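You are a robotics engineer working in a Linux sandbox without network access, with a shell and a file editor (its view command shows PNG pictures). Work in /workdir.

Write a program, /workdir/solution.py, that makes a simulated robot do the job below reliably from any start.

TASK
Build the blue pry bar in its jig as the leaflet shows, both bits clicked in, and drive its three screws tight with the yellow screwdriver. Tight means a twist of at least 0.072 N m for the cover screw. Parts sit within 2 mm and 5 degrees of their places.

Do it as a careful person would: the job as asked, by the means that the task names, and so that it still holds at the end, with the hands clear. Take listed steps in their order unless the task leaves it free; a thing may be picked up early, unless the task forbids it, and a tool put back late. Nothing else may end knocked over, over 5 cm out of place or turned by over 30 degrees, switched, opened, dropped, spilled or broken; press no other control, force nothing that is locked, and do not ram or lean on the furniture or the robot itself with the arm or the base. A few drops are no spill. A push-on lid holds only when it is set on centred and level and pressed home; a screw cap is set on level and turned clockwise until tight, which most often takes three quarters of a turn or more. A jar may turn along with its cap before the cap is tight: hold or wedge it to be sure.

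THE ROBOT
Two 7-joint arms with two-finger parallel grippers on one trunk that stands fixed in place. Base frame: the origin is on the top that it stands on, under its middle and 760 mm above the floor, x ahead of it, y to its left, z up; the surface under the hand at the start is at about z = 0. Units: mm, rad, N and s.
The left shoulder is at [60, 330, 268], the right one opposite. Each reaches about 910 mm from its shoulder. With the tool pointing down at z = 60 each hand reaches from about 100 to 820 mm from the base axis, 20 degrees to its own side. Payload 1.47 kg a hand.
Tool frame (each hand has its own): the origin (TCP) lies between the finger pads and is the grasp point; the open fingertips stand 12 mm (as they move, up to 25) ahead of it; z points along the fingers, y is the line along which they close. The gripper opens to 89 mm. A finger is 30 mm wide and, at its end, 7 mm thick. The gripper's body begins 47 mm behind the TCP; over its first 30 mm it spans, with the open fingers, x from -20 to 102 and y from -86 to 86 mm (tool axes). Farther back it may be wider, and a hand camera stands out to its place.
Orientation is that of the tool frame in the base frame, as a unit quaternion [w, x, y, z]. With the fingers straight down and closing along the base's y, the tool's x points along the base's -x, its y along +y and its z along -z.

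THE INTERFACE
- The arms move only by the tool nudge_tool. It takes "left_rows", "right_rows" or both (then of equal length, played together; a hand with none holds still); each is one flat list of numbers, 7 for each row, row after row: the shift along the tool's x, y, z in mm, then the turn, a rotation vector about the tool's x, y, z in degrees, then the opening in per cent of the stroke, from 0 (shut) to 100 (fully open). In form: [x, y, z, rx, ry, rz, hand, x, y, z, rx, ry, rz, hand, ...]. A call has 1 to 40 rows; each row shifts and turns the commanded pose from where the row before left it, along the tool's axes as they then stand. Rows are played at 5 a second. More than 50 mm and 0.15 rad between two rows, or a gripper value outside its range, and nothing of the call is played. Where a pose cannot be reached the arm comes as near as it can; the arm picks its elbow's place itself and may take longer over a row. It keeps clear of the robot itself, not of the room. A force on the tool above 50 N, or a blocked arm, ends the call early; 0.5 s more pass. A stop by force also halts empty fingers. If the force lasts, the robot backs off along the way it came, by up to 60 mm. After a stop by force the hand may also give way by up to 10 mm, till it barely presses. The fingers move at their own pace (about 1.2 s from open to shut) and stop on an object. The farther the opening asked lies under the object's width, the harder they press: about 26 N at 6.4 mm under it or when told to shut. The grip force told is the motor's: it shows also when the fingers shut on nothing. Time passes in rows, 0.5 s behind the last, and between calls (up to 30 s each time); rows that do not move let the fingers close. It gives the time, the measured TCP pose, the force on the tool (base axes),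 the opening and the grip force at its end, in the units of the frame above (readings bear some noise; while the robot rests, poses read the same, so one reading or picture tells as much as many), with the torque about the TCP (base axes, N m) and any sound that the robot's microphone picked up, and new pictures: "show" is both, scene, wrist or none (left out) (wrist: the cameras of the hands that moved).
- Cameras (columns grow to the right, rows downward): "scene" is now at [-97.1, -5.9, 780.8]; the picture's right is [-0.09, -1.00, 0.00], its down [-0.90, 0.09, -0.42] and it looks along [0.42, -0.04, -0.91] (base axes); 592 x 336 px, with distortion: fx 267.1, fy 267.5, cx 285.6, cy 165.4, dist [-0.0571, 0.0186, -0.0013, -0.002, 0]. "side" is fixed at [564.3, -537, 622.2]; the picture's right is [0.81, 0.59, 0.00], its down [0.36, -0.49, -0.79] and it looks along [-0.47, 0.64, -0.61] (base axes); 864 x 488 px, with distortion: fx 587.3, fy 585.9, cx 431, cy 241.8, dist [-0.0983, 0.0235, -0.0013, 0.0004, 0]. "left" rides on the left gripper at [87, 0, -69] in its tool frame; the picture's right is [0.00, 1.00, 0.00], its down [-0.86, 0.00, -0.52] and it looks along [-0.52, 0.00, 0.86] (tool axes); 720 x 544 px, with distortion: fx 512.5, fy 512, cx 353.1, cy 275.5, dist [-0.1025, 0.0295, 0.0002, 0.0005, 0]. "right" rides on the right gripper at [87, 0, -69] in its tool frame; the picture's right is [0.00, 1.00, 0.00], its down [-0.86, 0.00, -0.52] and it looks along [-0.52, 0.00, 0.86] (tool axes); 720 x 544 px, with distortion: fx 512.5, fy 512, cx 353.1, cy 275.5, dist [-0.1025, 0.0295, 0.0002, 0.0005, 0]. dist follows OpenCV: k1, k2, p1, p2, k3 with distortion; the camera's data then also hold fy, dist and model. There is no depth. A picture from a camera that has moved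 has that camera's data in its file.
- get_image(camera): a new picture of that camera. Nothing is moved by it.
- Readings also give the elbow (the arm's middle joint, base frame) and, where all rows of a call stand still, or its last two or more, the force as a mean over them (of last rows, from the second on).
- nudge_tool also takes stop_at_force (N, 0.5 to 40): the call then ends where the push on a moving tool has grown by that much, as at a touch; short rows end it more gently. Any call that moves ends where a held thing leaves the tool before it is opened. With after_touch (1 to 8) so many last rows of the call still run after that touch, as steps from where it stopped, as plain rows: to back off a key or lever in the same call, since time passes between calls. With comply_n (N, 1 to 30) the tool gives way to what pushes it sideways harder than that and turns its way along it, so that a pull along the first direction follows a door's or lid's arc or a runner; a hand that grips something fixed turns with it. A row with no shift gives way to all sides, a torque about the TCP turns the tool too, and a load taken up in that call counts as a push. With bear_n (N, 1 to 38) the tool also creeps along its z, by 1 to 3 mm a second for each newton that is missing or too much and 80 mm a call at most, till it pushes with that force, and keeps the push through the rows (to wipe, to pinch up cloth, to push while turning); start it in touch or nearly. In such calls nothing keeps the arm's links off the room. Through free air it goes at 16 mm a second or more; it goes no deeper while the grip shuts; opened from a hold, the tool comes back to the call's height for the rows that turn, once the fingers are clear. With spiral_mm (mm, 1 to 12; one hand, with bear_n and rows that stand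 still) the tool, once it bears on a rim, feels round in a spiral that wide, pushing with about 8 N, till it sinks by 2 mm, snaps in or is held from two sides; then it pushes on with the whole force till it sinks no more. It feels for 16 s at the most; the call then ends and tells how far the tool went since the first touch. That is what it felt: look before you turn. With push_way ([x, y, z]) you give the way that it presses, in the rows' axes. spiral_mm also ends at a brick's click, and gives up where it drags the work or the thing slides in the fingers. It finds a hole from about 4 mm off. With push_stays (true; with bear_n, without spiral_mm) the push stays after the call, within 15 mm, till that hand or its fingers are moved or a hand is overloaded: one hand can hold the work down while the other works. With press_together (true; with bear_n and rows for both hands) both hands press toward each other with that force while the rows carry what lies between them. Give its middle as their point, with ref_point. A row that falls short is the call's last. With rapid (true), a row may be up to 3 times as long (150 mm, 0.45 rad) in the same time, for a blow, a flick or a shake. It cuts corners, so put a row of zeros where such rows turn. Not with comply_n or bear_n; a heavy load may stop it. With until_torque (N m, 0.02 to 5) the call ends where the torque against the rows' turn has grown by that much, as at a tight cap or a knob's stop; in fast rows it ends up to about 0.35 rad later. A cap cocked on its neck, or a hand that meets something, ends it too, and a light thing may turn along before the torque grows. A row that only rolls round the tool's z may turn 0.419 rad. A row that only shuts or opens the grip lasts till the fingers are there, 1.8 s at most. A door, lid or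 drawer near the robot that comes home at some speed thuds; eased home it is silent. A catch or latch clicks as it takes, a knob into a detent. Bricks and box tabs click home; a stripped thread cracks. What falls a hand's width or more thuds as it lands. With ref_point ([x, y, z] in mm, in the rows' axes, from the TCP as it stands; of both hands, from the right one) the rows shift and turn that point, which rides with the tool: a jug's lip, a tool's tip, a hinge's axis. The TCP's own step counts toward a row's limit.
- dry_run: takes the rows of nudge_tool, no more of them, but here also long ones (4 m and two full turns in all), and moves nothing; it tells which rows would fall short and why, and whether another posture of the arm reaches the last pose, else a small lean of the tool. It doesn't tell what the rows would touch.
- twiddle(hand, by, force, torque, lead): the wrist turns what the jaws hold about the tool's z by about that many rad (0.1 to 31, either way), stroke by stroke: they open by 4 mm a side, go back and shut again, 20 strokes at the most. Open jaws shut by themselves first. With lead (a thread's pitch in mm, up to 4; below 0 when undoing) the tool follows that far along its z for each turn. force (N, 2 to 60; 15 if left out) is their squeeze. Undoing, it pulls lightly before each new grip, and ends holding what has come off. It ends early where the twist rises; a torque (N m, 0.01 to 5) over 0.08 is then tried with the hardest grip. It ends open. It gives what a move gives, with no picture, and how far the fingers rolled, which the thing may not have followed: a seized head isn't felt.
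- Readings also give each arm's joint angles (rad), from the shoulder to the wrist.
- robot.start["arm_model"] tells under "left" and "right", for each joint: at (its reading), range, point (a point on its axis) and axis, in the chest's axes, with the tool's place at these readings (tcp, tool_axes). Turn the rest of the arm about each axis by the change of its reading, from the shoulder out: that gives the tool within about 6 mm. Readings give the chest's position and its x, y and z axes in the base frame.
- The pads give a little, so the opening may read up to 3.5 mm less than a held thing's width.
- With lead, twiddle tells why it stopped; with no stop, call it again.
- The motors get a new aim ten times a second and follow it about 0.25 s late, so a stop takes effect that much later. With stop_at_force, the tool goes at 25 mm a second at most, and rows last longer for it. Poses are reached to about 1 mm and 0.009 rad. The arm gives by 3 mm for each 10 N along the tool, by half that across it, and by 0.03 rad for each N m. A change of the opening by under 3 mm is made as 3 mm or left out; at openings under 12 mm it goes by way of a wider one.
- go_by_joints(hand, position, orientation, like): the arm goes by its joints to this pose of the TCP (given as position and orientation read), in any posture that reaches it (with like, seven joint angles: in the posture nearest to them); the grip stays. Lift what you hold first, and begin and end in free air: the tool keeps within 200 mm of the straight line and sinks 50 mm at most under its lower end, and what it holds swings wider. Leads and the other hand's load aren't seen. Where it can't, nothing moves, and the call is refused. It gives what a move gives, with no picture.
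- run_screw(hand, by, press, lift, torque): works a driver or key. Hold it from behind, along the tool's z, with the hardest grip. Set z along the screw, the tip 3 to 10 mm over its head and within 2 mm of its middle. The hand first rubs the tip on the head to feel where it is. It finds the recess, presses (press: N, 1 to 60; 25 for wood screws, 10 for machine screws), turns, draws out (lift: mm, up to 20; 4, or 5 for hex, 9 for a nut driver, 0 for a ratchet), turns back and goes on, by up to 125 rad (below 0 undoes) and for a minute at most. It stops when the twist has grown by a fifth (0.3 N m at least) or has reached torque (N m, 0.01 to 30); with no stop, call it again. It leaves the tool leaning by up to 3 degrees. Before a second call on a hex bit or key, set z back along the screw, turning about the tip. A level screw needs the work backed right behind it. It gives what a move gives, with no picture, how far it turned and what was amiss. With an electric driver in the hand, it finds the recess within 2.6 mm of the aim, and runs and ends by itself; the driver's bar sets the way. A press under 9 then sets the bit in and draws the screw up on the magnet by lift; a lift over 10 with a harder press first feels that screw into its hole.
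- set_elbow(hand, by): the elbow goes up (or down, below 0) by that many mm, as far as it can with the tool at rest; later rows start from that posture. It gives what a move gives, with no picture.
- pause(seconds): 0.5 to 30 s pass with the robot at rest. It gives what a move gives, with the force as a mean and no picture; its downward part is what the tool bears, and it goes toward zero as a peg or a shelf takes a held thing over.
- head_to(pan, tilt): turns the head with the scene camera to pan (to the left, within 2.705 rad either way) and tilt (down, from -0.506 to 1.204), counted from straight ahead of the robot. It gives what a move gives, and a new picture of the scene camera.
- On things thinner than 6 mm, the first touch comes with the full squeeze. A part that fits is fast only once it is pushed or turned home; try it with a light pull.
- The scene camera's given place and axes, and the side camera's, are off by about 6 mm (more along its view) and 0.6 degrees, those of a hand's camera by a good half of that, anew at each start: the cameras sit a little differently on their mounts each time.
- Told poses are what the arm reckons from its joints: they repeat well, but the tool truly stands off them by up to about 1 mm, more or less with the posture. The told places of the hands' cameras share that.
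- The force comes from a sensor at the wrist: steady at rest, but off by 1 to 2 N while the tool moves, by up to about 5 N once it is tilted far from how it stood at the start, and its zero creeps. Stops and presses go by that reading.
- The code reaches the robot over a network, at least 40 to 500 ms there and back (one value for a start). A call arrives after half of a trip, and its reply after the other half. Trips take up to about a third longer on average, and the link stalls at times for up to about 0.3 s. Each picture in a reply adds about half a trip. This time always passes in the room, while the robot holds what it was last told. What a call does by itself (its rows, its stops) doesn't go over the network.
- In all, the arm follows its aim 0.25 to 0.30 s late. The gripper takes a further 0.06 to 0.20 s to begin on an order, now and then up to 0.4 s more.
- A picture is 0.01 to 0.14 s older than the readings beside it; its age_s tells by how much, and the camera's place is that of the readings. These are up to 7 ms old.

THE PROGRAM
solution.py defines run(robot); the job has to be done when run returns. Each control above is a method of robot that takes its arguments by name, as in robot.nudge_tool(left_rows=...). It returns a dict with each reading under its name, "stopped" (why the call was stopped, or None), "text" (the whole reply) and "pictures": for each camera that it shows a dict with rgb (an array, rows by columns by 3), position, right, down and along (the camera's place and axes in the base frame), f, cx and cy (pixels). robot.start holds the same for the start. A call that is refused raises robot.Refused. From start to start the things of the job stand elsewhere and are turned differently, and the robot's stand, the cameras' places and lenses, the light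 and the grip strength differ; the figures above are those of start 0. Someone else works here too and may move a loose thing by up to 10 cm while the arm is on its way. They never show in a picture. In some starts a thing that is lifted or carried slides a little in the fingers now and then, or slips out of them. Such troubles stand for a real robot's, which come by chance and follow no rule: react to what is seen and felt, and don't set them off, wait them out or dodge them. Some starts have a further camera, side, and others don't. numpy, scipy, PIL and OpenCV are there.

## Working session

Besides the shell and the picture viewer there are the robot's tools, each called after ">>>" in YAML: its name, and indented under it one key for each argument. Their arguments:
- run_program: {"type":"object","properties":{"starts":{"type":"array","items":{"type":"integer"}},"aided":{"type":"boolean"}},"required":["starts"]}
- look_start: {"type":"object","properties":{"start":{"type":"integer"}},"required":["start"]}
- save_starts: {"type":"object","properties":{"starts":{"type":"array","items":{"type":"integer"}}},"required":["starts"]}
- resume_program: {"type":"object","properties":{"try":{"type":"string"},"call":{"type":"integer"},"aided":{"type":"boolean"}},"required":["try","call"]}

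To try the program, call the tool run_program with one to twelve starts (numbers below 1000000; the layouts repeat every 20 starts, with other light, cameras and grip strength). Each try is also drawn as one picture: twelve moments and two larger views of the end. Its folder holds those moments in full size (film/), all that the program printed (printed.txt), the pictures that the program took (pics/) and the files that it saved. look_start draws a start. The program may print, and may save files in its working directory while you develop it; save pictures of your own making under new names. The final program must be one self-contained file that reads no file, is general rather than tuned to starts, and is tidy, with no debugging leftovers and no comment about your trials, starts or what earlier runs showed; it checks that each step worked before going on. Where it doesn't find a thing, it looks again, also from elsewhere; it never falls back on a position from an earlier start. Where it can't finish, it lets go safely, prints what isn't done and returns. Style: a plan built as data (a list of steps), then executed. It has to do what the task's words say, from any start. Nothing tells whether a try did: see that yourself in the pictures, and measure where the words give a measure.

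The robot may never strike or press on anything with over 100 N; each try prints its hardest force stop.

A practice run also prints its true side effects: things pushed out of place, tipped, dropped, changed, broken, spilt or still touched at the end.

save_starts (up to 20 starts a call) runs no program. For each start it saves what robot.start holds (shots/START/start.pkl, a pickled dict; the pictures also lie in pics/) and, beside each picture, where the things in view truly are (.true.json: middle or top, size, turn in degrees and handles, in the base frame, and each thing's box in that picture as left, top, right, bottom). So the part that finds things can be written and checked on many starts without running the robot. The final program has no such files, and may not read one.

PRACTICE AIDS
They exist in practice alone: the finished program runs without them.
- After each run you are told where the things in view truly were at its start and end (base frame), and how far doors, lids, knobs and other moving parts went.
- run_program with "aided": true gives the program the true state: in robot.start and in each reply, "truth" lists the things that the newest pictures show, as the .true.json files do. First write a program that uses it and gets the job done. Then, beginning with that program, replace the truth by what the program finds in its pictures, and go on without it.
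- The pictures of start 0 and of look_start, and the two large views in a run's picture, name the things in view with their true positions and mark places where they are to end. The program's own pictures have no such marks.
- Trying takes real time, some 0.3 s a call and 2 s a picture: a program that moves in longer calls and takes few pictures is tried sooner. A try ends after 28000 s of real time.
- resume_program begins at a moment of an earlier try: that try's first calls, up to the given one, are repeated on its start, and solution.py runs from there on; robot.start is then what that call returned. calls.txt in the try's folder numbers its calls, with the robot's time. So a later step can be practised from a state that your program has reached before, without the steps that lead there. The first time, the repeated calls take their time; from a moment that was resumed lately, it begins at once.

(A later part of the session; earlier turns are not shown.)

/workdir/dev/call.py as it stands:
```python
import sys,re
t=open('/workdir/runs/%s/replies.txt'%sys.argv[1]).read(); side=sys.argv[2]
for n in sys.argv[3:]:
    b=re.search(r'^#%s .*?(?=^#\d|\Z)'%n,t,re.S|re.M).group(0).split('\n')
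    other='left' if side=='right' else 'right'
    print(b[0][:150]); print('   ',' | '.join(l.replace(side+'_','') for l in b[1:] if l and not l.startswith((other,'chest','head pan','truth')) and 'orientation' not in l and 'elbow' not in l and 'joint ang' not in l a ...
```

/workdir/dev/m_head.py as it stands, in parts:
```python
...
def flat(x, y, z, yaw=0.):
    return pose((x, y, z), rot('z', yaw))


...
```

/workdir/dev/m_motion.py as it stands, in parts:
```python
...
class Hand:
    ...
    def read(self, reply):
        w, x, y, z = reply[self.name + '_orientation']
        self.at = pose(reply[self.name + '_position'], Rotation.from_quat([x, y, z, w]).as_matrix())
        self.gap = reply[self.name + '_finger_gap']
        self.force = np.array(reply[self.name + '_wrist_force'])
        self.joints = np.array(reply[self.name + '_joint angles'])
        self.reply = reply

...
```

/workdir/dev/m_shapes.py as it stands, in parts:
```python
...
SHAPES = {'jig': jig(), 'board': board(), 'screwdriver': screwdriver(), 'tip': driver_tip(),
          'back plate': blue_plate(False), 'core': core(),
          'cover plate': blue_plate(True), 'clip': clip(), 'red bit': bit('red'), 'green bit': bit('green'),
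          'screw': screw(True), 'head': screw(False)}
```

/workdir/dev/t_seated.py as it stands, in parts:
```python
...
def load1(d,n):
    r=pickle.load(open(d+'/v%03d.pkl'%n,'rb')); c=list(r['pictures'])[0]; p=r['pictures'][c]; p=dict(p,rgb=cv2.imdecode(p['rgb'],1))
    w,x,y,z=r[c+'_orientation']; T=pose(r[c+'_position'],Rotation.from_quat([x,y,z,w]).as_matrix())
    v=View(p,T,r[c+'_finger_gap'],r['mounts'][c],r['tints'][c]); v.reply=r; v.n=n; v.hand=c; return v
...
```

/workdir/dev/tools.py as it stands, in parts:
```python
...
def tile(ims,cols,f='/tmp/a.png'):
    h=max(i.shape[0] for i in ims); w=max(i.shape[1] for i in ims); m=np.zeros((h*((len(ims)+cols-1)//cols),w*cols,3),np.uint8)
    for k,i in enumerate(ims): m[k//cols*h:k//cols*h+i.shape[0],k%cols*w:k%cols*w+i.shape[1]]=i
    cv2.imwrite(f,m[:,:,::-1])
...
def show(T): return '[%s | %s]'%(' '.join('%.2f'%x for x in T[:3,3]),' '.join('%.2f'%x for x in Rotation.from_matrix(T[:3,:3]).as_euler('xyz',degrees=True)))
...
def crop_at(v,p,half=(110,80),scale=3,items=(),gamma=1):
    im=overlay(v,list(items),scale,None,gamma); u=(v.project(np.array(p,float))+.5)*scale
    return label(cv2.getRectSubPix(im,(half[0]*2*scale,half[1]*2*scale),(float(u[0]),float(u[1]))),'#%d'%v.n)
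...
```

```bash
cd /workdir; sed -n 720,1011p dev/m_job.py; cat dev/logwrap.py
```

```text
        poses = [pose(R=pointing_down(yaw * giver.side, -spread / 2) @ rot('z', -side))
                 for yaw in (80, 90, 100) for side in ([bearing(K[:3, 2])] if spread < 165 else (0, 180))]
        poses = [pose(MEETING - carry(G, K[:3, 3] / 2)) @ G for G in poses]
        return max(((min(giver.room(G), self.other(giver).room(G @ K)), G) for G in poses), key=lambda m: m[0])

    def hand_over(self, grasp, width=DRIVER_WIDTH, margin=28):
        """Passes what the working hand holds to the other, which comes with its fingers so much wider."""
        giver, taker = self.hand, self.other(self.hand)
        room, offer = self.meeting(giver, grasp)
        dbg('meeting', giver.name, room, offer)
        clear = max(giver.aim[2, 3], 130)
        giver.go(at_height(giver.aim, clear), pose((*offer[:2, 3], clear), pointing_down(heading(offer[:3, :3]))), offer, step=30)
        goal = giver.at @ giver.held @ grasp
        try:
            self.swing_by(taker, STATIONS[1:2])
            taker.parked, taker.opening = False, width + margin
            taker.swing_to(pose((290, 210 * taker.side, 300), pointing_down(heading(goal[:3, :3]))))
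            taker.go(goal @ pose((0, 0, -80)))
            thing = self.see_driver(giver, taker) if giver.load == 'screwdriver' else giver.at @ giver.held
            goal = thing @ grasp
            taker.go(goal @ pose((0, 0, -40)))
            need(taker.feel(goal, 3.5, 2) < 4, f'a finger met the {giver.load}')
            held = inv(taker.at) @ thing
            taker.grip(0)
            dbg('  taken', taker.gap, taker.force)
            need(abs(taker.gap - width) < 1.5 + width / 8, f'the fingers missed the {giver.load}')
            held[1, 3] = 0
            taker.load, taker.held, taker.source = giver.load, held, giver.source
            self.hand = taker
        finally:
            free = self.other(self.hand)
            free.let_go(26)
            free.go(free.aim @ pose((0, 0, -80)), step=15)
            self.park(free)
        taker.go(pose((*taker.aim[:2, 3], DRIVER_HEIGHT), pointing_down(heading(taker.aim[:3, :3]))), step=20)

    def lay_down(self, T):
        """Lays what the working hand holds at T."""
        hand = self.hand
        goal = T @ inv(hand.held)
        hand.go(*self.travel(raised(goal, 14), 80 if hand.load == 'screwdriver' else CARRY), step=25)
        hand.feel(raised(goal, -2), 3.5)
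        hand.let_go(14 if hand.load == 'screwdriver' else 8)
        hand.go(raised(hand.aim, 30), step=8)
        self.surveyed = []

    # ---- the screwdriver

    def driving(self):
        """Whether the right hand holds the screwdriver along its fingers."""
        return self.right.load == 'screwdriver' and self.right.held[2, 0] > .7

    def lift_driver(self, hands):
        """Picks the screwdriver up from above, with the first of these hands that reaches it."""
        T = at_height(levelled(self.sight('screwdriver')[0][1]), 16)
        hand = next((h for h in hands if h.room(T @ DRIVER_GRASPS[h.name]) > 0), hands[-1])
        shape, grasp = SHAPES['screwdriver'], DRIVER_GRASPS[hand.name]
        self.use(hand)
        hand.opening = STROKE
        first = hand.look(*self.travel(self.beside(at_height(T @ pose((54, 0, 0), FLIP), 150), 30)))
        found = self.sighted('screwdriver', [first], around(T, 250))
        dbg('  first', *sum(found[:2], ()))
        need(found and found[0][0] > .2, 'the screwdriver is not where it was')
        hand.opening = 52
        second = hand.look(at_height(levelled(found[0][1]) @ pose((34, 0, 0), FLIP), 80))
        T, share = refine([first, second], shape, found[0][1], (3, 3, 3, .01, 3, 3))
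        dbg('  second', share, T)
        need(share > .25, 'the screwdriver is not where it was')
        hand.go(raised(levelled(T) @ grasp, 50))
        self.surveyed = []
        self.pick_up('screwdriver', T, levelled(T) @ grasp, DRIVER_WIDTH, 14)
        if self.driver_home is None:
            self.driver_home = T

    def set_driver_aside(self):
        """Lays the screwdriver on bare bench to the right of the work."""
        hand, grasp = self.right, DRIVER_GRASPS['right']
        self.use(hand)
        hand.opening = STROKE
        views = [hand.look(*self.travel(pose((280, y, 320), pointing_down(-90, 25)))) for y in (-300, -440, -580)]
        clearance = bare_bench(views, (100, 440, -640, -300))

        def room(T):
            return min(hand.room(T @ grasp) + 10, *(min(clearance(p), from_jig(self.jig, p)) - r for p, r in driver_outline(T)[:11]))

        place = max((flat(x, y, 16) for x in range(150, 220, 10) for y in range(-510, -380, 5)), key=room)
        dbg('aside', place, room(place))
        need(room(place) > 0, 'there is no place to lay the screwdriver aside')
        self.lift_driver([hand])
        self.lay_down(place)

    def see_driver(self, giver, taker):
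        """The offered screwdriver's pose, as seen by the hand that has it across its fingers or is about to."""
        hand = taker if self.driving() else giver
        shape, view, T = SHAPES['screwdriver'], hand.look(), giver.at @ giver.held
        others = [(fingers(self.other(hand).gap), self.other(hand).at)]
        start = view.search(shape, T, offsets((12, 1.5), (2, 1), (3, 1.5), None, (6, 1.5), None), 3, others)[0]
        T, share = max((refine([view], shape, T, (4, 1.5, 1.5, .01, 2, 1), others, (6, 4, 3, 2, 2), S) for S in (T, start)),
                       key=lambda t: t[1])
        dbg('  driver', share, inv(giver.at @ giver.held) @ T)
        need(share > .2, 'the screwdriver is not in the fingers')
        return T

    def pass_driver_back(self):
        """Hands the screwdriver from the right hand to the left, which grips it clear of the other's fingers."""
        self.use(self.right)
        fingertips = carry(inv(self.right.held), (0, 0, 25))[0]
        self.hand_over(pose((max(0, fingertips - 62), 0, 0)) @ DRIVER_GRASPS['left'])

    def take_driver(self):
        """Gets the screwdriver into the right hand, along its fingers, or back to its place there if it has crept."""
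        if self.driving():
            tip = carry(self.right.held, (DRIVER_LENGTH, 0, 0))
            if tip[2] > 152 and norm(tip[:2]) < 18:
                return self.use(self.right)
            self.pass_driver_back()
        elif not self.left.load:
            self.lift_driver([self.left, self.right])
        if self.hand is self.right:
            half_turn = pose(R=rot('x', 180))
            self.hand_over(half_turn @ DRIVER_GRASPS['left'])
            self.left.held = self.left.held @ half_turn
        self.hand_over(DRIVER_GRASPS['butt'])

    def note_tip(self, tip):
        """Takes the screwdriver to run from between the pads to this point of the tool frame."""
        axis = unit(tip)
        self.right.held = pose(tip - DRIVER_LENGTH * axis, turn(np.degrees(np.cross(UP, axis))) @ DRIVER_GRASPS['butt'][:3, :3].T)

    def sighting(self, point, tip, distance):
        """The right hand's pose at which its camera sees this point in line with the tip, so far behind it."""
        hand = self.right
        R = pointing_down(bearing(point - hand.shoulder))
        return pose(point - R @ (tip + distance * unit(tip - hand.mount[:3, 3])), R)

    def see_tip(self):
        """Where the screwdriver's point is in the tool frame, from its outline against the bare top of the jig."""
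        hand = self.right
        tip = carry(hand.held, (DRIVER_LENGTH, 0, 0))
        for _ in range(3):
            over = self.sighting(carry(self.jig, (-18, 22, 16)), tip, 45)
            view = hand.look(*self.travel(over, over[2, 3]))
            need(hand.gap > DRIVER_WIDTH - 6, 'the screwdriver has left the fingers')
            T = view.search(SHAPES['tip'], view.tool @ pose(tip * UP), offsets((28, .4), (4, .4), None, None, None, None), 1)[0]
            T, share = refine([view], SHAPES['tip'], T, (1, 1, .01, .01, .01, .01), reaches=(2, 2))
            dbg('  tip', share, (inv(view.tool) @ T)[:3, 3], tip)
            need(share > .4, "the screwdriver's point is not in sight")
            last, tip = tip, (inv(view.tool) @ T)[:3, 3]
            self.note_tip(tip)
            self.see_jig([view], [(SHAPES['screwdriver'], view.tool @ hand.held)])
            if norm(tip - last) < 5:
                break
        return tip

    def aim_at(self, name):
        """Brings the point over the screw: it goes along the camera's line of sight to the head, so a touch tells its depth."""
        hand, tip = self.right, self.see_tip()

        def before(distance):
            return self.sighting(carry(self.jig @ self.built[name], (0, 0, 15 - min(3, self.turned[name] / 8))), tip, distance)

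        view = hand.look(before(20))
        self.see_jig([view], [(SHAPES['screwdriver'], view.tool @ hand.held)])
        hand.go(before(14))
        hand.land(before(14), tip, .6)
        beyond = 26 - hand.feel(before(-26), 3.5)
        dbg('  touched', beyond, hand.force, carry(inv(hand.at) @ before(0), tip))
        need(hand.reply['stopped'], f'the screwdriver does not meet the {name}')
        tip = tip - beyond * unit(tip - hand.mount[:3, 3])
        self.note_tip(tip)
        hand.go(raised(before(0), 7))
        hand.land(raised(before(0), 7), tip, .7)

    def drive(self, name):
        """Turns the screw till the twist is reached, and aims afresh to feel that it holds."""
        hand, stops = self.right, 0
        self.turned.setdefault(name, 0)
        for _ in range(9):
            self.take_driver()
            self.aim_at(name)
            reply = self.robot.run_screw(hand='right', by=60, press=10, lift=4, torque=TWIST)
            hand.read(reply)
            hand.reset()
            dbg('  turned', reply['turned'], reply['stopped'], carry(hand.at @ hand.held, (DRIVER_LENGTH, 0, 0)), angle(hand.at[:3, 2], -UP), hand.gap)
            self.turned[name] += reply['turned']
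            hand.go(raised(hand.aim, 22), step=6)
            hand.unwind()
            tight = 'twist has grown' in (reply['stopped'] or '')
            stops = stops + 1 if tight and reply['turned'] < 1.5 else int(tight)
            if stops == (2 if self.turned[name] > 15 else 4):
                return
        raise Trouble(f'the {name} does not come tight')

    def return_driver(self):
        """Lays the screwdriver where it was found, and looks whether it lies there."""
        for _ in range(3 if self.driver_home is not None else 0):
            if self.driving():
                self.pass_driver_back()
            elif not self.left.load:
                off = inv(self.driver_home) @ self.sight('screwdriver')[0][1]
                dbg('  home', off)
                if norm(carry(off, (100, 0, 0))[:2] - (100, 0)) < 25 and abs(bearing(off[:3, 0])) < 15:
                    return
                self.lift_driver([self.left, self.right])
            self.lay_down(self.driver_home)
        need(self.driver_home is None, 'the screwdriver does not stay in its place')

    def clear_hands(self):
        for hand in (self.left, self.right):
            self.park(hand)

    # ---- after trouble

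    def recover(self):
        """Puts down what is still held, unless it is the screwdriver ready for work, and finds the jig afresh."""
        hand = self.hand
        if hand:
            self.park(self.other(hand))
        if hand and hand.load:
            hand.grip(0)
        if hand and hand.load and hand.gap < 3:
            hand.load = None
        if hand and not hand.load:
            hand.let_go(8)
            hand.go(raised(hand.aim, 30) if hand.aim[2, 3] < 70 else hand.eased(hand.aim), step=8)
        elif hand and hand.source is None:
            self.put_aside()
        elif hand and not self.driving() and hand.room(hand.source @ inv(hand.held)) > -15:
            self.doubts[hand.load] = 0
            self.lay_down(hand.source)
        self.surveyed = []
        if self.right.tint is not None:
            self.find_jig()


PLAN = [
    ('check the left camera', Job.check_camera, 'left'),
    ('check the right camera', Job.check_camera, 'right'),
    ('look over the bench', Job.note_bench),
    ('find the jig', Job.find_jig),
    ('make room at the jig', Job.make_room),
    ('lay the back plate in the jig', Job.fit, 'back plate'),
    ('set the core over the pins', Job.fit, 'core'),
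    ('lay the red bit in the rear pocket', Job.fit, 'red bit'),
    ('click the red bit in', Job.click, 'red bit'),
    ('lay the green bit in the front pocket', Job.fit, 'green bit'),
    ('click the green bit in', Job.click, 'green bit'),
    ('set the cover plate over the pins', Job.fit, 'cover plate'),
    ('set the clip on the rear pin', Job.fit, 'clip'),
    ('look over the bench again', Job.note_bench),
    ('set the rear screw in its hole', Job.fit, 'rear screw'),
    ('set the middle screw in its hole', Job.fit, 'middle screw'),
    ('set the front screw in its hole', Job.fit, 'front screw'),
    ('drive the rear screw tight', Job.drive, 'rear screw'),
    ('drive the middle screw tight', Job.drive, 'middle screw'),
    ('drive the front screw tight', Job.drive, 'front screw'),
]
TIDYING = [
    ('slide the jig back', Job.slide_jig_back),
    ('put the screwdriver back', Job.return_driver),
    ('take the hands clear', Job.clear_hands),
]
TRIES = 8


def carry_out(job, action, *args):
    """Tries a step a few times; gives what stood in its way, or None once it has worked."""
    trouble = None
    for _ in range(TRIES):
        try:
            if trouble:
                job.recover()
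            action(job, *args)
            return None
        except (Trouble, job.robot.Refused) as error:
            trouble = error
            dbg('TROUBLE', error)
    return trouble


def run(robot):
    job, undone = Job(robot), []
    for plan in (PLAN, TIDYING):
        for n, (what, *step) in enumerate(plan):
            trouble = carry_out(job, *step)
            if trouble:
                print(f'Could not {what}: {trouble}.')
                undone += [what] if plan is TIDYING else [later for later, *_ in plan[n:]]
                if plan is PLAN:
                    carry_out(job, Job.recover)
                    break
    print('Not done: ' + '; '.join(undone) + '.' if undone else 'The pry bar is built.')


# ---- dev logging
import pickle as _pk, base64 as _b64, time as _time
RESUME = None
SKIP = ()
class _Log:
    def __init__(s, robot):
        s._r = robot; s.start = robot.start; s.Refused = robot.Refused; s.n = 0; s.f = open('replies.txt', 'w')
    def __getattr__(s, name):
        fn = getattr(s._r, name)
        def call(**kw):
            s.n += 1
            brief = {k: (v if 'rows' not in k else '%d rows, last %s' % (len(v) // 7, np.round(v[-7:], 1).tolist())) for k, v in kw.items()}
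            s.f.write('#%d %s %s\n' % (s.n, name, brief))
            try:
                r = fn(**kw)
            except s.Refused as e:
                s.f.write('REFUSED %s\n' % e); s.f.flush(); raise
            s.f.write(r['text'] + '\n'); s.f.flush()
            for l in r['text'].split('\n'):
                if 'heard' in l: dbg('HEARD', l)
            if r.get('pictures'):
                d = dict(r); d['pictures'] = {c: dict(p, rgb=cv2.imencode('.png', p['rgb'])[1]) for c, p in r['pictures'].items()}
                d['mounts'] = {h.name: h.mount for h in _HANDS}; d['tints'] = {h.name: h.tint for h in _HANDS}
                d['state'] = _state(_JOB[0]) if _JOB else None
                _pk.dump(d, open('v%03d.pkl' % s.n, 'wb'))
            if 'truth' in r: s.truth = r['truth'] or s.truth
            return r
        return call
_HANDS = []; _JOB = []
_DBG = open('dbg.txt', 'w')
def dbg(*items):
    def text(v):
        if isinstance(v, np.ndarray) and v.shape == (4, 4):
            return '[%s|%s]' % (' '.join('%.1f' % x for x in v[:3, 3]), ' '.join('%.1f' % x for x in Rotation.from_matrix(v[:3, :3]).as_euler('xyz', degrees=True)))
        if isinstance(v, np.ndarray): return str(v.round(1).tolist())
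        return '%.2f' % v if isinstance(v, float) else str(v)
    print('#%d' % LOG.n, *map(text, items), file=_DBG, flush=True)


def _state(job):
    d = {k: v for k, v in vars(job).items() if k not in ('left', 'right', 'robot', 'hand', 'surveyed', 'tried', 'earlier')}
    return dict(job=d, hand=job.hand and job.hand.name,
                hands={h.name: {k: v for k, v in vars(h).items() if k not in ('robot', 'reply')} for h in (job.left, job.right)})
_init0 = Hand.__init__
def _init(self, *a):
    _init0(self, *a); _HANDS.append(self)
Hand.__init__ = _init
_carry0 = carry_out
_STEP = [0]
def carry_out(job, *step):
    k = _STEP[0]; _STEP[0] += 1
    _JOB[:] = [job]
    if RESUME:
        st = _pk.loads(_b64.b64decode(RESUME))
        if k < st['step']: return None
        if k == st['step']:
            vars(job).update(st['job']); LOG.n = st['call']
            for h in (job.left, job.right): vars(h).update(st['hands'][h.name])
            job.hand = st['hand'] and getattr(job, st['hand'])
    if k in SKIP: return None
    _pk.dump(dict(_state(job), step=k, call=LOG.n), open('state%02d.pkl' % k, 'wb'))
    dbg('== step', k, step[1:] or step[0].__name__, 'cpu %.0f' % _time.process_time())
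    return _carry0(job, *step)
_run0 = run
def run(robot):
    r = _Log(robot); r.truth = robot.start.get('truth')
    globals()['LOG'] = r
    try:
        _run0(r)
    except Exception as e:
        import traceback
        dbg(traceback.format_exc()); print('CRASH', repr(e)[:200])
```

```bash
cd /workdir; cat dev/t_seated.py; cat dev/tools.py; cat dev/edit.py; ls runs | tail -60; cat dev/sum.sh dev/short.sh; ps aux | grep -c mem.log; df -h . | tail -1
```

```text
exec(open('/workdir/dev/tools.py').read())
import re
def load1(d,n):
    r=pickle.load(open(d+'/v%03d.pkl'%n,'rb')); c=list(r['pictures'])[0]; p=r['pictures'][c]; p=dict(p,rgb=cv2.imdecode(p['rgb'],1))
    w,x,y,z=r[c+'_orientation']; T=pose(r[c+'_position'],Rotation.from_quat([x,y,z,w]).as_matrix())
    v=View(p,T,r[c+'_finger_gap'],r['mounts'][c],r['tints'][c]); v.reply=r; v.n=n; v.hand=c; return v
def jobof(v):
    j=Job.__new__(Job); vars(j).update(copy.deepcopy(v.reply['state']['job'])); return j
if __name__=='__main__' and len(sys.argv)>1:
  for d in sorted(glob.glob('/workdir/runs/%s_*'%sys.argv[1])):
    name=None
    for l in open(d+'/dbg.txt'):
        m=re.search(r"== step \d+ \('(.*)',\)",l)
        if m: name=m.group(1)
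        if ' placed ' in l and name in PARTS and PARTS[name].width<10:
            n=int(l.split()[0][1:]); views=[load1(d,n-1),load1(d,n)]; j=jobof(views[1]); part=PARTS[name]
            try: j.see_jig(views,[(part.shape,j.seat(name))])
            except Trouble: continue
            rest=[(j.assembly(),j.jig)]
            sigma=(1.5,1.5,2,.01,.01,.01) if part.kind=='screw' else (1.5,1.5,2,1,1,2)
            T,share=max((refine(views,part.shape,raised(j.seat(name),dz),sigma,rest) for dz in (0,2,4)),key=lambda t:t[1])
            aw=[matches(v,part.shape,T,2,rest)[3] for v in views]; off=inv(j.seat(name))@T
            tn={'red bit':'red banded bit','green bit':'green banded bit'}.get(name,'cover screw')
            tr=[np.array(t['centre']) for t in views[1].reply.get('truth') or [] if t['name']==tn]
            c=carry(j.seat(name),(0,0,8*(part.kind=='screw'))); e=min((t-c for t in tr),key=norm,default=np.full(3,99))
            print(d[-3:],n,name[:5],*['%d/%d'%((abs(a)<1).sum(),len(a)) for a in aw],'col %.2f %.2f'%tuple(colour_score(v,part.shape,T) for v in views),off[:3,3].round(1),'OK' if norm(e)<2.5 else 'no',e.round(0) if 2.5<norm(e)<30 else '')
import pickle,glob,os,sys,json,time
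D='/workdir/dev/'
for m in ['m_head','m_shapes','m_vision','m_find','m_fallen','m_motion','m_grasp','m_job']:
    if os.path.exists(D+m+'.py'): exec(compile(open(D+m+'.py').read(),D+m+'.py','exec'))
MOUNT0=pose((87,0,-69),rot('y',-31.17)@rot('z',90))
def told(p):
    U,_,Vt=np.linalg.svd(np.array([p['right'],p['down'],p['along']]).T); return pose(p['position'],U@Vt)
def oldview(f,cam=None,gap=88.9):
    r=pickle.load(open(f,'rb')); p=list(r['pictures'].values())[0]
    v=View(p,told(p)@inv(MOUNT0),gap,MOUNT0,np.zeros(2))
    if cam is not None: v.camera=cam
    return v
def overlay(v,items,scale=2,crop=None,gamma=1):
    im=cv2.resize((255*(v.rgb/255.)**gamma).astype(np.uint8),None,fx=scale,fy=scale,interpolation=cv2.INTER_CUBIC); allu=[]
    for k,(S,T) in enumerate(items):
        P,Tn=v.edges(S,T,[o for j,o in enumerate(items) if j!=k])
        if not len(P): continue
        uv,n=v.normals(T,P,Tn); a,st=v.seek(uv,n,2)
        for u,ok in zip(uv,(abs(a)<1)&(st>7)):
            cv2.circle(im,tuple(int(x) for x in np.round(((u+.5)*scale-.5)*16)),18,(0,255,0) if ok else (255,0,255),-1,cv2.LINE_AA,4)
        allu.append(uv)
    if crop is not None and allu:
        u=np.vstack(allu)*scale; c=(u.min(0)+u.max(0))/2; w,h=crop
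        x0=int(np.clip(c[0]-w/2,0,max(0,im.shape[1]-w))); y0=int(np.clip(c[1]-h/2,0,max(0,im.shape[0]-h))); im=im[y0:y0+h,x0:x0+w]
    return im
def tile(ims,cols,f='/tmp/a.png'):
    h=max(i.shape[0] for i in ims); w=max(i.shape[1] for i in ims); m=np.zeros((h*((len(ims)+cols-1)//cols),w*cols,3),np.uint8)
    for k,i in enumerate(ims): m[k//cols*h:k//cols*h+i.shape[0],k%cols*w:k%cols*w+i.shape[1]]=i
    cv2.imwrite(f,m[:,:,::-1])
def label(im,t):
    im=np.ascontiguousarray(im); cv2.putText(im,t,(4,14),0,.5,(255,255,255),1,cv2.LINE_AA); return im
def show(T): return '[%s | %s]'%(' '.join('%.2f'%x for x in T[:3,3]),' '.join('%.2f'%x for x in Rotation.from_matrix(T[:3,:3]).as_euler('xyz',degrees=True)))
def runviews(d):
    out=[]
    for f in sorted(glob.glob(d+'/v*.pkl')):
        r=pickle.load(open(f,'rb'))
        for c,p in r['pictures'].items():
            if c not in('left','right'): continue
            p=dict(p,rgb=cv2.imdecode(p['rgb'],1))
            w,x,y,z=r[c+'_orientation']; T=pose(r[c+'_position'],Rotation.from_quat([x,y,z,w]).as_matrix())
            v=View(p,T,r[c+'_finger_gap'],r['mounts'][c],r.get('tints',{}).get(c,np.zeros(2))); v.hand=c; v.n=int(f[-7:-4]); v.told=told(p); v.reply=r; out.append(v)
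    return out
def small(im,s): return cv2.resize(im,None,fx=s,fy=s,interpolation=cv2.INTER_AREA)
RUNS=sorted(glob.glob('/workdir/runs/007_*'))+sorted(glob.glob('/workdir/runs/008_*'))
TN={'pry bar jig':('jig',0,0),'pry bar back plate':('back plate',0,0),'pry bar core':('core',13.5,0),'pry bar cover plate':('cover plate',0,0),'pocket clip':('clip',8.4,0),'red banded bit':('red bit',0,3.2),'green banded bit':('green bit',0,3.2),'cover screw':('screw',0,0)}
def truthposes(truth):
    out={}
    for t in truth:
        if t['name'] in TN:
            n,dx,dz=TN[t['name']]
            T=flat(*t['centre'][:2],t['foot_top_z'][0]+dz,t['yaw']+180*(n=='green bit'))@pose((-dx,0,0))
            if n=='screw': out.setdefault('screws',[]).append(T)
            else: out[n]=T
        elif t['name']=='cross screwdriver' and t['size'][0]>195:
            out['screwdriver']=flat(*t['centre'][:2],15.5,t['yaw'])@pose((-102,0,0))
    return out
def runtruth(d):
    tr=json.load(open(d+'/truth.json')); out=truthposes(tr)
    for f in sorted(glob.glob(d+'/v*.pkl')):
        o=truthposes(pickle.load(open(f,'rb')).get('truth') or [])
        for k,v in o.items():
            if k not in out or (k=='screws' and len(v)>len(out[k])): out[k]=v
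    return out
def calviews(d):
    M=pickle.load(open('/workdir/dev/mounts.pkl','rb')); V=runviews(d)
    for v in V: v.camera=v.tool@M[d,v.hand]; v.tint=tint_of([u for u in V if u.hand==v.hand][:2])
    return V
def scatter(sets,xr,yr,size=(700,600),grid=.5):
    im=np.full((size[1],size[0],3),255,np.uint8); f=lambda x,y:(int((x-xr[0])/(xr[1]-xr[0])*size[0]),int((yr[1]-y)/(yr[1]-yr[0])*size[1]))
    for x in np.arange(np.ceil(xr[0]/grid)*grid,xr[1],grid): cv2.line(im,f(x,yr[0]),f(x,yr[1]),(220,220,220)); cv2.putText(im,'%.1f'%x,f(x,yr[0]+.02),0,.4,(0,0,0))
    for y in np.arange(np.ceil(yr[0]/grid)*grid,yr[1],grid): cv2.line(im,f(xr[0],y),f(xr[1],y),(220,220,220)); cv2.putText(im,'%.1f'%y,f(xr[0],y),0,.4,(0,0,0))
    cols=[(255,0,0),(0,160,0),(0,0,255),(255,160,0),(160,0,200),(0,190,190),(120,70,0),(255,0,200),(0,0,0),(150,150,150),(140,220,0)]
    for k,(n,(x,y)) in enumerate(sets.items()):
        for a,b in zip(x,y): cv2.circle(im,f(a,b),1,cols[k%11],-1)
        cv2.putText(im,n,(40,16+15*k),0,.5,cols[k%11])
    return im

def overviews(V): return [v for v in V if v.tool[2,3]>300 and angle(v.tool[:3,2],-UP)>20][:4]
def dbg(*a): pass
def crop_at(v,p,half=(110,80),scale=3,items=(),gamma=1):
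    im=overlay(v,list(items),scale,None,gamma); u=(v.project(np.array(p,float))+.5)*scale
    return label(cv2.getRectSubPix(im,(half[0]*2*scale,half[1]*2*scale),(float(u[0]),float(u[1]))),'#%d'%v.n)
def byn(d): return {v.n:v for v in runviews('/workdir/runs/'+d)}
def sub(f, a, b, many=False):
    f='/workdir/dev/'+f; s=open(f).read(); assert s.count(a)>=1, (f,a); assert many or s.count(a)==1,(f,a,s.count(a)); open(f,'w').write(s.replace(a,b))
def between(f, a, b, new):
    f='/workdir/dev/'+f; s=open(f).read(); i=s.index(a); j=s.index(b,i+1) if b else len(s); open(f,'w').write(s[:i]+new+s[j:])
009_start5
010_start5
011_start10
012_start13
013_start13
014_start13
014_start33
014_start7
015_start13
016_start13
017_start0
017_start13
018_start0
019_start4
020_start13
021_start13
022_start13
023_start13
024_start13
025_start40
025_start42
025_start44
025_start53
026_start42
027_start41
027_start62
027_start64
027_start73
028_start61
028_start82
028_start84
028_start93
029_start101
029_start104
029_start110
029_start113
030_start1
030_start3
030_start5
030_start6
031_start13
032_start120
032_start121
032_start122
032_start123
032_start124
032_start125
032_start126
032_start127
032_start128
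032_start129
032_start130
032_start131
033_start132
033_start133
033_start134
033_start135
033_start136
033_start137
036_start113
#!/bin/bash
# usage: sum.sh RUNPREFIX -> troubles per step for each start
for d in /workdir/runs/$1_*; do
  echo "$(basename $d) calls=$(tail -1 $d/dbg.txt | cut -d' ' -f1) t=$(grep -o 'time_s: [0-9]*' $d/replies.txt | tail -1 | cut -d' ' -f2) last=$(grep '== step' $d/dbg.txt | tail -1 | cut -d' ' -f4)"
  awk '/== step/{s=$4} /TROUBLE|Error|rror:/{if(s!=p){printf "%s  [%s]", (p==""?"":"\n"), s; p=s}; $2=""; printf " %s;", substr($0,1,'${2:-60}')} END{if(p!="")print ""}' $d/dbg.txt | sed 's/  */ /g; s/ the / /g'
done
#!/bin/bash
# usage: short.sh RUN [from-pattern]
sed -e 's/stopped in row \([0-9]*\) ([a-z]* hand): the force on the tool changed by as much as was asked; the commanded pose now lies on the row.s line, as far along as the tool got/STOP\1/' -e 's/-0\.0\b/0/g' -e 's/\b0\.0\b/0/g' /workdir/runs/$1/dbg.txt | sed -n "/${2:-.}/,\$p" | cut -c1-${3:-170}
1
/dev/vda        252G  6.0G   76G   8% /
```

```bash
cd /workdir; cat dev/t_trace.py; cat dev/t_fallen.py; cat dev/x_slip.py; cat dev/resume.sh
```

```text
exec(open('/workdir/dev/t_fallen.py').read())
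class R0: pass
def mock(V):
    r=R0(); r.start=dict(V[0].reply); j=Job(r)
    st=[v.reply['state'] for v in V if v.reply.get('state')][-1]
    j.jig=st['job']['jig']; j.left.leaflet=j.right.leaflet=st['hands']['right']['leaflet']
    return j
def load(d):
    V=runviews('/workdir/runs/'+d); M={v.hand:(v.reply['mounts'][v.hand],v.reply['tints'][v.hand]) for v in V}
    for v in V: v.camera=v.tool@M[v.hand][0]; v.tint=M[v.hand][1]
    S=[v for v in V if v.tool[2,3]>300 and angle(v.tool[:3,2],-UP)>20]
    return V,[S[k:k+3] for k in range(0,len(S)-2,3)]
exec(open('/workdir/dev/tools.py').read())
KN={v[0]:k for k,v in TN.items()}
def truths(vs,kind):
    out={}
    for v in vs:
        for t in v.reply.get('truth',[]):
            if t['name']==KN[kind]: out[tuple(np.round(np.array(t['centre'])/3))]=t
    return list(out.values())
def report(found,vs,kind,n=5):
    S=SHAPES[kind]; mid=(S.corners.min(0)+S.corners.max(0))/2; ts=truths(vs,kind); kept=[]
    for s,T in found:
        c=carry(T,mid)
        if all(norm(c-k)>6 for k in kept):
            kept.append(c); t=min(ts,key=lambda t:norm(c-t['centre']))
            print('   %.3f'%s,c.round(),'tilt %.0f'%angle(T[:3,2],UP),'yaw %.0f'%bearing(T[:3,2 if kind=='screw' else 0]),'| d=%.1f'%norm(c-t['centre']),'tilt',t['tilt'],t['yaw'])
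            if len(kept)==n: break


_set_in0 = Job.set_in
_DONE = set()
X_RATE = .45
X_TN = {'back plate': 'pry bar back plate', 'core': 'pry bar core', 'cover plate': 'pry bar cover plate', 'clip': 'pocket clip', 'red bit': 'red banded bit', 'green bit': 'green banded bit', 'screw': 'cover screw'}


def _set_in(self, name):
    rng = np.random.default_rng(int(self.robot.start['left_position'][0] * 10 + self.robot.start['right_position'][1] * 1000) % 99991 + 7 * list(PARTS).index(name))
    if name not in _DONE and rng.random() < X_RATE:
        _DONE.add(name)
        hand, part = self.hand, PARTS[name]
        poses = []
        for G in self.travel(raised(self.seat(name) @ inv(hand.held), 30), CARRY):
            poses += hand.path(poses[-1] if poses else hand.aim, G, 30)
        n = len(poses) - 1 if rng.random() < .25 else int(rng.integers(1, len(poses) - 1))
        poses = (poses + [poses[-1]] * 3)[:min(n + 3, 40)]
        n = len(poses) - 3
        rows = np.array(hand.rows(hand.aim, poses)[hand.name + '_rows']).reshape(-1, 7)
        rows[n:, 6] = 100 * (part.width + 8) / STROKE
        hand.read(self.robot.nudge_tool(**{hand.name + '_rows': [float(v) for v in rows.ravel()]}))
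        hand.reset()
        dbg('DROP', name, poses[n][:3, 3])
        raise Trouble('slip')
    return _set_in0(self, name)


Job.set_in = _set_in
PLAN[17:] = []
TIDYING[:2] = []
#!/bin/bash
# usage: resume.sh RUNDIR STEP [skip steps, comma separated] [extra file] -> builds solution.py that resumes there; prints the call number
/workdir/dev/build.sh -l m_job.py $4
python3 - "$1" "$2" "$3" <<'P'
import sys,pickle,base64
f='/workdir/runs/%s/state%02d.pkl'%(sys.argv[1],int(sys.argv[2])); b=open(f,'rb').read()
s=open('/workdir/solution.py').read().replace('RESUME = None','RESUME = %r'%base64.b64encode(b).decode()).replace('SKIP = ()','SKIP = [%s]'%sys.argv[3])
open('/workdir/solution.py','w').write(s); print('call',pickle.loads(b)['call'])
P
```

```bash
cd /workdir; pkill -f mem.log; cd dev; [ -d .git ] || (git init -q . 2>/dev/null && git add m_*.py logwrap.py && git -c user.name=a -c user.email=a@b commit -qm "state at run 033"); git log --oneline 2>/dev/null | head -3; cd ..; dev/short.sh 033_start134 'step 14' 150 | head -40; for d in runs/029_* runs/033_*; do awk '/== step/{s=$5" "$6} / placed /{print s,$3,$4}' $d/dbg.txt; done | tr -d "(',)" | sort | awk '{k=($2=="screw")?"screw":($2=="bit")?"bit":$1; a[k]=a[k]" "$(NF-1)"/"$NF} END{for(k in a)print k,a[k]}'
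```

```text
#188 == step 14 ('rear screw',) cpu 94
#188 screw survey 1.50 [198.3 -4.0 9.0|0 0 0] 1.10 [209.8 62.1 9.0|0 0 0] 0.93 [212.1 33.8 9.0|0 0 0] 0.49 [377.2 -9.0 0|0 0 0]
#188   hand right 0.00 64.80
#189   first 1.00 [207.5 39.5 0|0 0 0] 0.96 [193.0 -2.8 0|0 0 0]
#190   second 0.58 [196.3 -4.7 9.3|0 0 0]
#190   rests [196.6 -4.9 10.0|0 0 0]
#193   gripped 1.95 0.00 [-0.2, -0.3, 3.4] [197.3 -3.3 49.0|-179.9 -0.1 -0.1]
#193 TROUBLE the fingers missed the rear screw
#200 jig 1.37 [255.5 -175.1 -1.0|-1.0 -0.3 -83.8] 0.88 [255.5 -175.0 -0.9|-1.1 -0.3 -83.8]
#202   jig 0.73 [254.5 -175.2 0.2|-0.2 -0.1 -83.9]
#202   placed 0.14 0.10 [-0.1 0.2 3.7|0 0 0] [-0.6 0.3 3.7|0 0 -0.1]
#207 screw rummaged 0.49 [163.4 -44.8 0.7|-55.5 70.8 -16.5] 0.46 [163.6 -45.7 1.6|-58.3 70.5 -6.0] 0.46 [173.3 -37.4 16.2|178.9 -0.2 13.4] 0.46 [173.6
#207   grip 412 right 19.96 [156.5 -50.7 24.2|180.0 0 40.6] 4.80 12 0.49 False
#210   close 0.44 [161.7 -44.4 2.4|-57.3 -67.8 -82.1] 0.43 [161.6 -44.5 2.3|-74.4 -42.8 -61.8] 0.43 [161.6 -44.5 2.2|-56.7 -68.4 -82.6]
#210   grip 779 right 26.85 [154.5 -50.1 24.0|180.0 0 38.6] 4.79 12 2.12 False
#213   gripped 1.45 3.60 [0.2, 0, 1.9] [154.7 -50.4 26.0|179.9 -0.1 38.5]
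#214 TROUBLE the right hand stopped short: stopped in row 4 (right hand): the held thing left the tool; the commanded pose is now the measured one
#222 jig 1.27 [255.6 -175.2 -1.2|-1.1 -0.4 -83.9] 0.89 [255.6 -175.2 -1.2|-1.1 -0.4 -83.9]
#224   jig 0.71 [254.5 -174.8 0.6|-0.1 0 -84.0]
#224   placed 0.14 0.10 [-0.1 0.1 4.0|0 0 0] [-0.6 0.2 4.0|0 0 -0.1]
#229 screw rummaged 0.50 [163.7 -44.9 1.0|73.3 52.4 109.2] 0.48 [174.0 -37.5 15.1|-179.9 -0.8 36.8] 0.47 [164.5 -45.5 0.6|79.7 -10.9 135.6] 0.47 [163.
#229   grip 783 right 24.92 [156.0 -49.8 24.2|-180.0 0 -147.4] 4.77 12 2.14 False
#232   close 0.38 [163.5 -43.7 1.5|78.1 -12.1 132.1] 0.37 [163.7 -43.7 1.8|79.6 16.6 127.9] 0.34 [173.0 -37.0 1.6|-76.2 34.6 -41.0]
#232   grip 773 right 25.22 [155.6 -50.2 24.1|-180.0 0 -140.4] 4.79 12 1.66 False
#235   gripped 1.47 3.90 [0, -0.3, 2.8] [155.6 -50.0 25.1|-180.0 0.1 -140.5]
#236 TROUBLE the right hand stopped short: stopped in row 4 (right hand): the held thing left the tool; the commanded pose is now the measured one
#244 jig 1.55 [255.5 -175.0 -0.9|-1.0 -0.3 -83.9] 0.88 [255.5 -175.0 -0.8|-1.0 -0.3 -83.9]
#246   jig 0.73 [254.5 -174.8 0.5|-0.1 -0.1 -84.0]
#246   placed 0.16 0.10 [0.3 0.5 2.3|0 0 0] [-0.2 0.6 2.3|0 0 -0.1]
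#251 screw rummaged 0.49 [174.8 -37.2 16.2|-178.8 -0.4 22.4] 0.48 [165.5 -44.8 1.2|79.8 6.9 133.0] 0.48 [163.7 -43.4 1.6|74.4 47.9 105.6] 0.48 [175.5 
#251   grip 4535 right 30.50 [174.8 -37.0 34.2|180.0 0 94.0] 4.79 12 5.11 False
#254   close 0.46 [163.2 -44.9 1.2|-37.6 75.0 1.5] 0.44 [163.0 -44.7 1.5|78.7 -7.3 127.9] 0.43 [163.2 -44.8 1.0|77.8 -12.3 131.0]
#254   grip 772 left 23.89 [156.2 -50.8 24.0|-180.0 0 -140.0] 4.78 12 2.13 False
#263   close 0.36 [162.8 -43.4 1.1|-74.3 -47.4 -65.1] 0.35 [166.4 -40.6 1.1|-77.3 -30.2 -59.6] 0.35 [166.6 -40.6 1.2|-77.9 29.3 -44.7]
#263   grip 776 left 26.65 [155.5 -48.9 24.2|-180.0 0 -143.4] 4.79 12 2.05 False
#266   gripped 0.71 3.60 [-0.5, -0.2, 2.5] [155.8 -49.6 25.6|-179.9 0 -143.3]
#267 TROUBLE the left hand stopped short: stopped in row 3 (left hand): the held thing left the tool; the commanded pose is now the measured one
#275 jig 1.16 [251.7 -175.4 -1.3|-1.1 -0.2 -84.1] 0.79 [251.8 -175.4 -2.2|-1.1 -0.3 -84.0]
#277   jig 0.74 [253.3 -174.4 -0.9|-0.1 0 -84.0]
#277   placed 0.20 0.23 [0.3 0 3.6|0 0 0] [-0.3 0.2 3.6|0 0 -0.1]
core  0.26/0.12 0.34/0.10 0.35/0.10 0.35/0.18 0.36/0.10 0.36/0.10 0.36/0.13 0.38/0.10 0.85/1.00 0.87/[-0.2 0.88/0.98 0.88/[0.4 0.90/1.00 0.90/1.00
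clip  0.21/0.15 0.65/0.99 0.67/1.00 0.69/[-0.1 0.71/1.00 0.71/[-0.1 0.80/0.93
back  0.08/0.19 0.09/0.19 0.11/0.19 0.12/0.19 0.13/0.21 0.78/0.98 0.84/0.98 0.85/0.98 0.85/[0.3 0.89/0.98 0.89/[0.0 0.94/0.99
bit  0.23/0.38 0.49/1.00 0.50/1.00 0.51/[0.1 0.57/[0.7 0.68/1.00 0.76/1.00 0.27/0.38 0.29/0.55 0.30/0.53 0.30/0.56 0.31/0.38 0.38/1.00 0.46/1.00 0.49/0.81 0.54/[-0.5 0.56/1.00 0.62/1.00 0.62/[-0.5
screw  0.15/0.10 0.16/0.10 0.17/0.10 0.18/0.10 0.18/0.10 0.18/0.10 0.19/0.10 0.19/0.10 0.19/0.10 0.19/0.10 0.20/0.10 0.22/0.10 0.24/0.10 0.74/[-0.0 0.76/1.00 0.80/1.00 0.81/[0.4 0.24/0.10 0.25/0.10 0.25/0.10 0.26/0.10 0.28/0.10 0.28/0.10 0.48/1.00 0.65/[-0.2 0.79/1.00 0.84/1.00 0.85/[0.2 0.86/1.00 0.14/0.10 0.14/0.10 0.16/0.10 0.16/0.20 0.18/0.55 0.19/0.55 0.20/0.23 0.26/0.81 0.80/1.00 0.80/1.00 0.80/[0.5 0.84/1.00 0.85/[0.1 0.86/1.00
cover  0.83/0.94 0.83/0.97 0.85/0.97 0.89/[0.1 0.90/[-0.1 0.92/0.90
```

```bash
cd /workdir; cat > /tmp/t1.py <<'E'
exec(open('/workdir/dev/t_seated.py').read().split("if __name__")[0])
d='/workdir/runs/033_start134'
V=[load1(d,n) for n in (189,190)]
for v in V:
    print(v.n,show(v.tool),v.gap,[(t['centre'],t['tilt']) for t in v.reply['truth'] if t['name']=='cover screw'])
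tile([crop_at(v,(196,-4,20),(90,70),3,[(SHAPES['head'],flat(196.6,-4.9,10))]) for v in V],2)
E
OMP_NUM_THREADS=1 python3 /tmp/t1.py; python3 dev/call.py 033_start134 right 191 192 193
```

```text
189 [169.30 -43.80 104.70 | -180.00 -0.11 -0.23] 88.9 [([208.0, 61.0, 18.0], 0), ([210.0, 33.0, 18.0], 0), ([196.0, -5.0, 16.0], 0)]
190 [192.10 -2.60 70.60 | -179.77 -0.11 -0.00] 29.1 [([208.0, 61.0, 18.0], 0), ([210.0, 33.0, 18.0], 0), ([196.0, -5.0, 16.0], 0)]
#191 nudge_tool {'right_rows': '2 rows, last [0.0, 0.0, 0.0, 0.0, 0.0, 0.0, 21.1]'}
    time_s: 465.2 | position: [196.8, -5.0, 60.9] | wrist_force: [0.5, 0.2, -0.3] | wrist_torque: [-0.03, 0.07, 0.01] | finger_gap: 19.2 | grip_force: 0.1 | right joints allow a turn about the tool's z of: [2.618, -4.189]
#192 nudge_tool {'right_rows': '15 rows, last [0.0, 0.0, 0.0, -0.0, 0.0, -0.0, 21.1]', 'stop_at_force': 4}
    time_s: 468.9 | position: [196.9, -4.0, 47.5] | wrist_force: [0.2, -0.1, 0.4] | wrist_torque: [-0.03, 0.03, 0.0] | finger_gap: 19.2 | grip_force: 0.1 | right joints allow a turn about the tool's z of: [1.92, -4.189] | stopped in row 15 (right hand): the force on the tool changed by as much as was asked; the commanded pose now lies on the row's line, as far along as the tool got
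#193 nudge_tool {'right_rows': '2 rows, last [0.0, 0.0, 0.0, 0.0, 0.0, 0.0, 0.0]'}
    time_s: 470.4 | position: [197.3, -3.3, 49.0] | wrist_force: [-0.2, -0.3, 3.4] | mean force: [-0.09, -0.2, 2.41] | wrist_torque: [-0.05, -0.03, 0.0] | finger_gap: 0.0 | grip_force: 18.8 | right joints allow a turn about the tool's z of: [1.92, -4.189]
```

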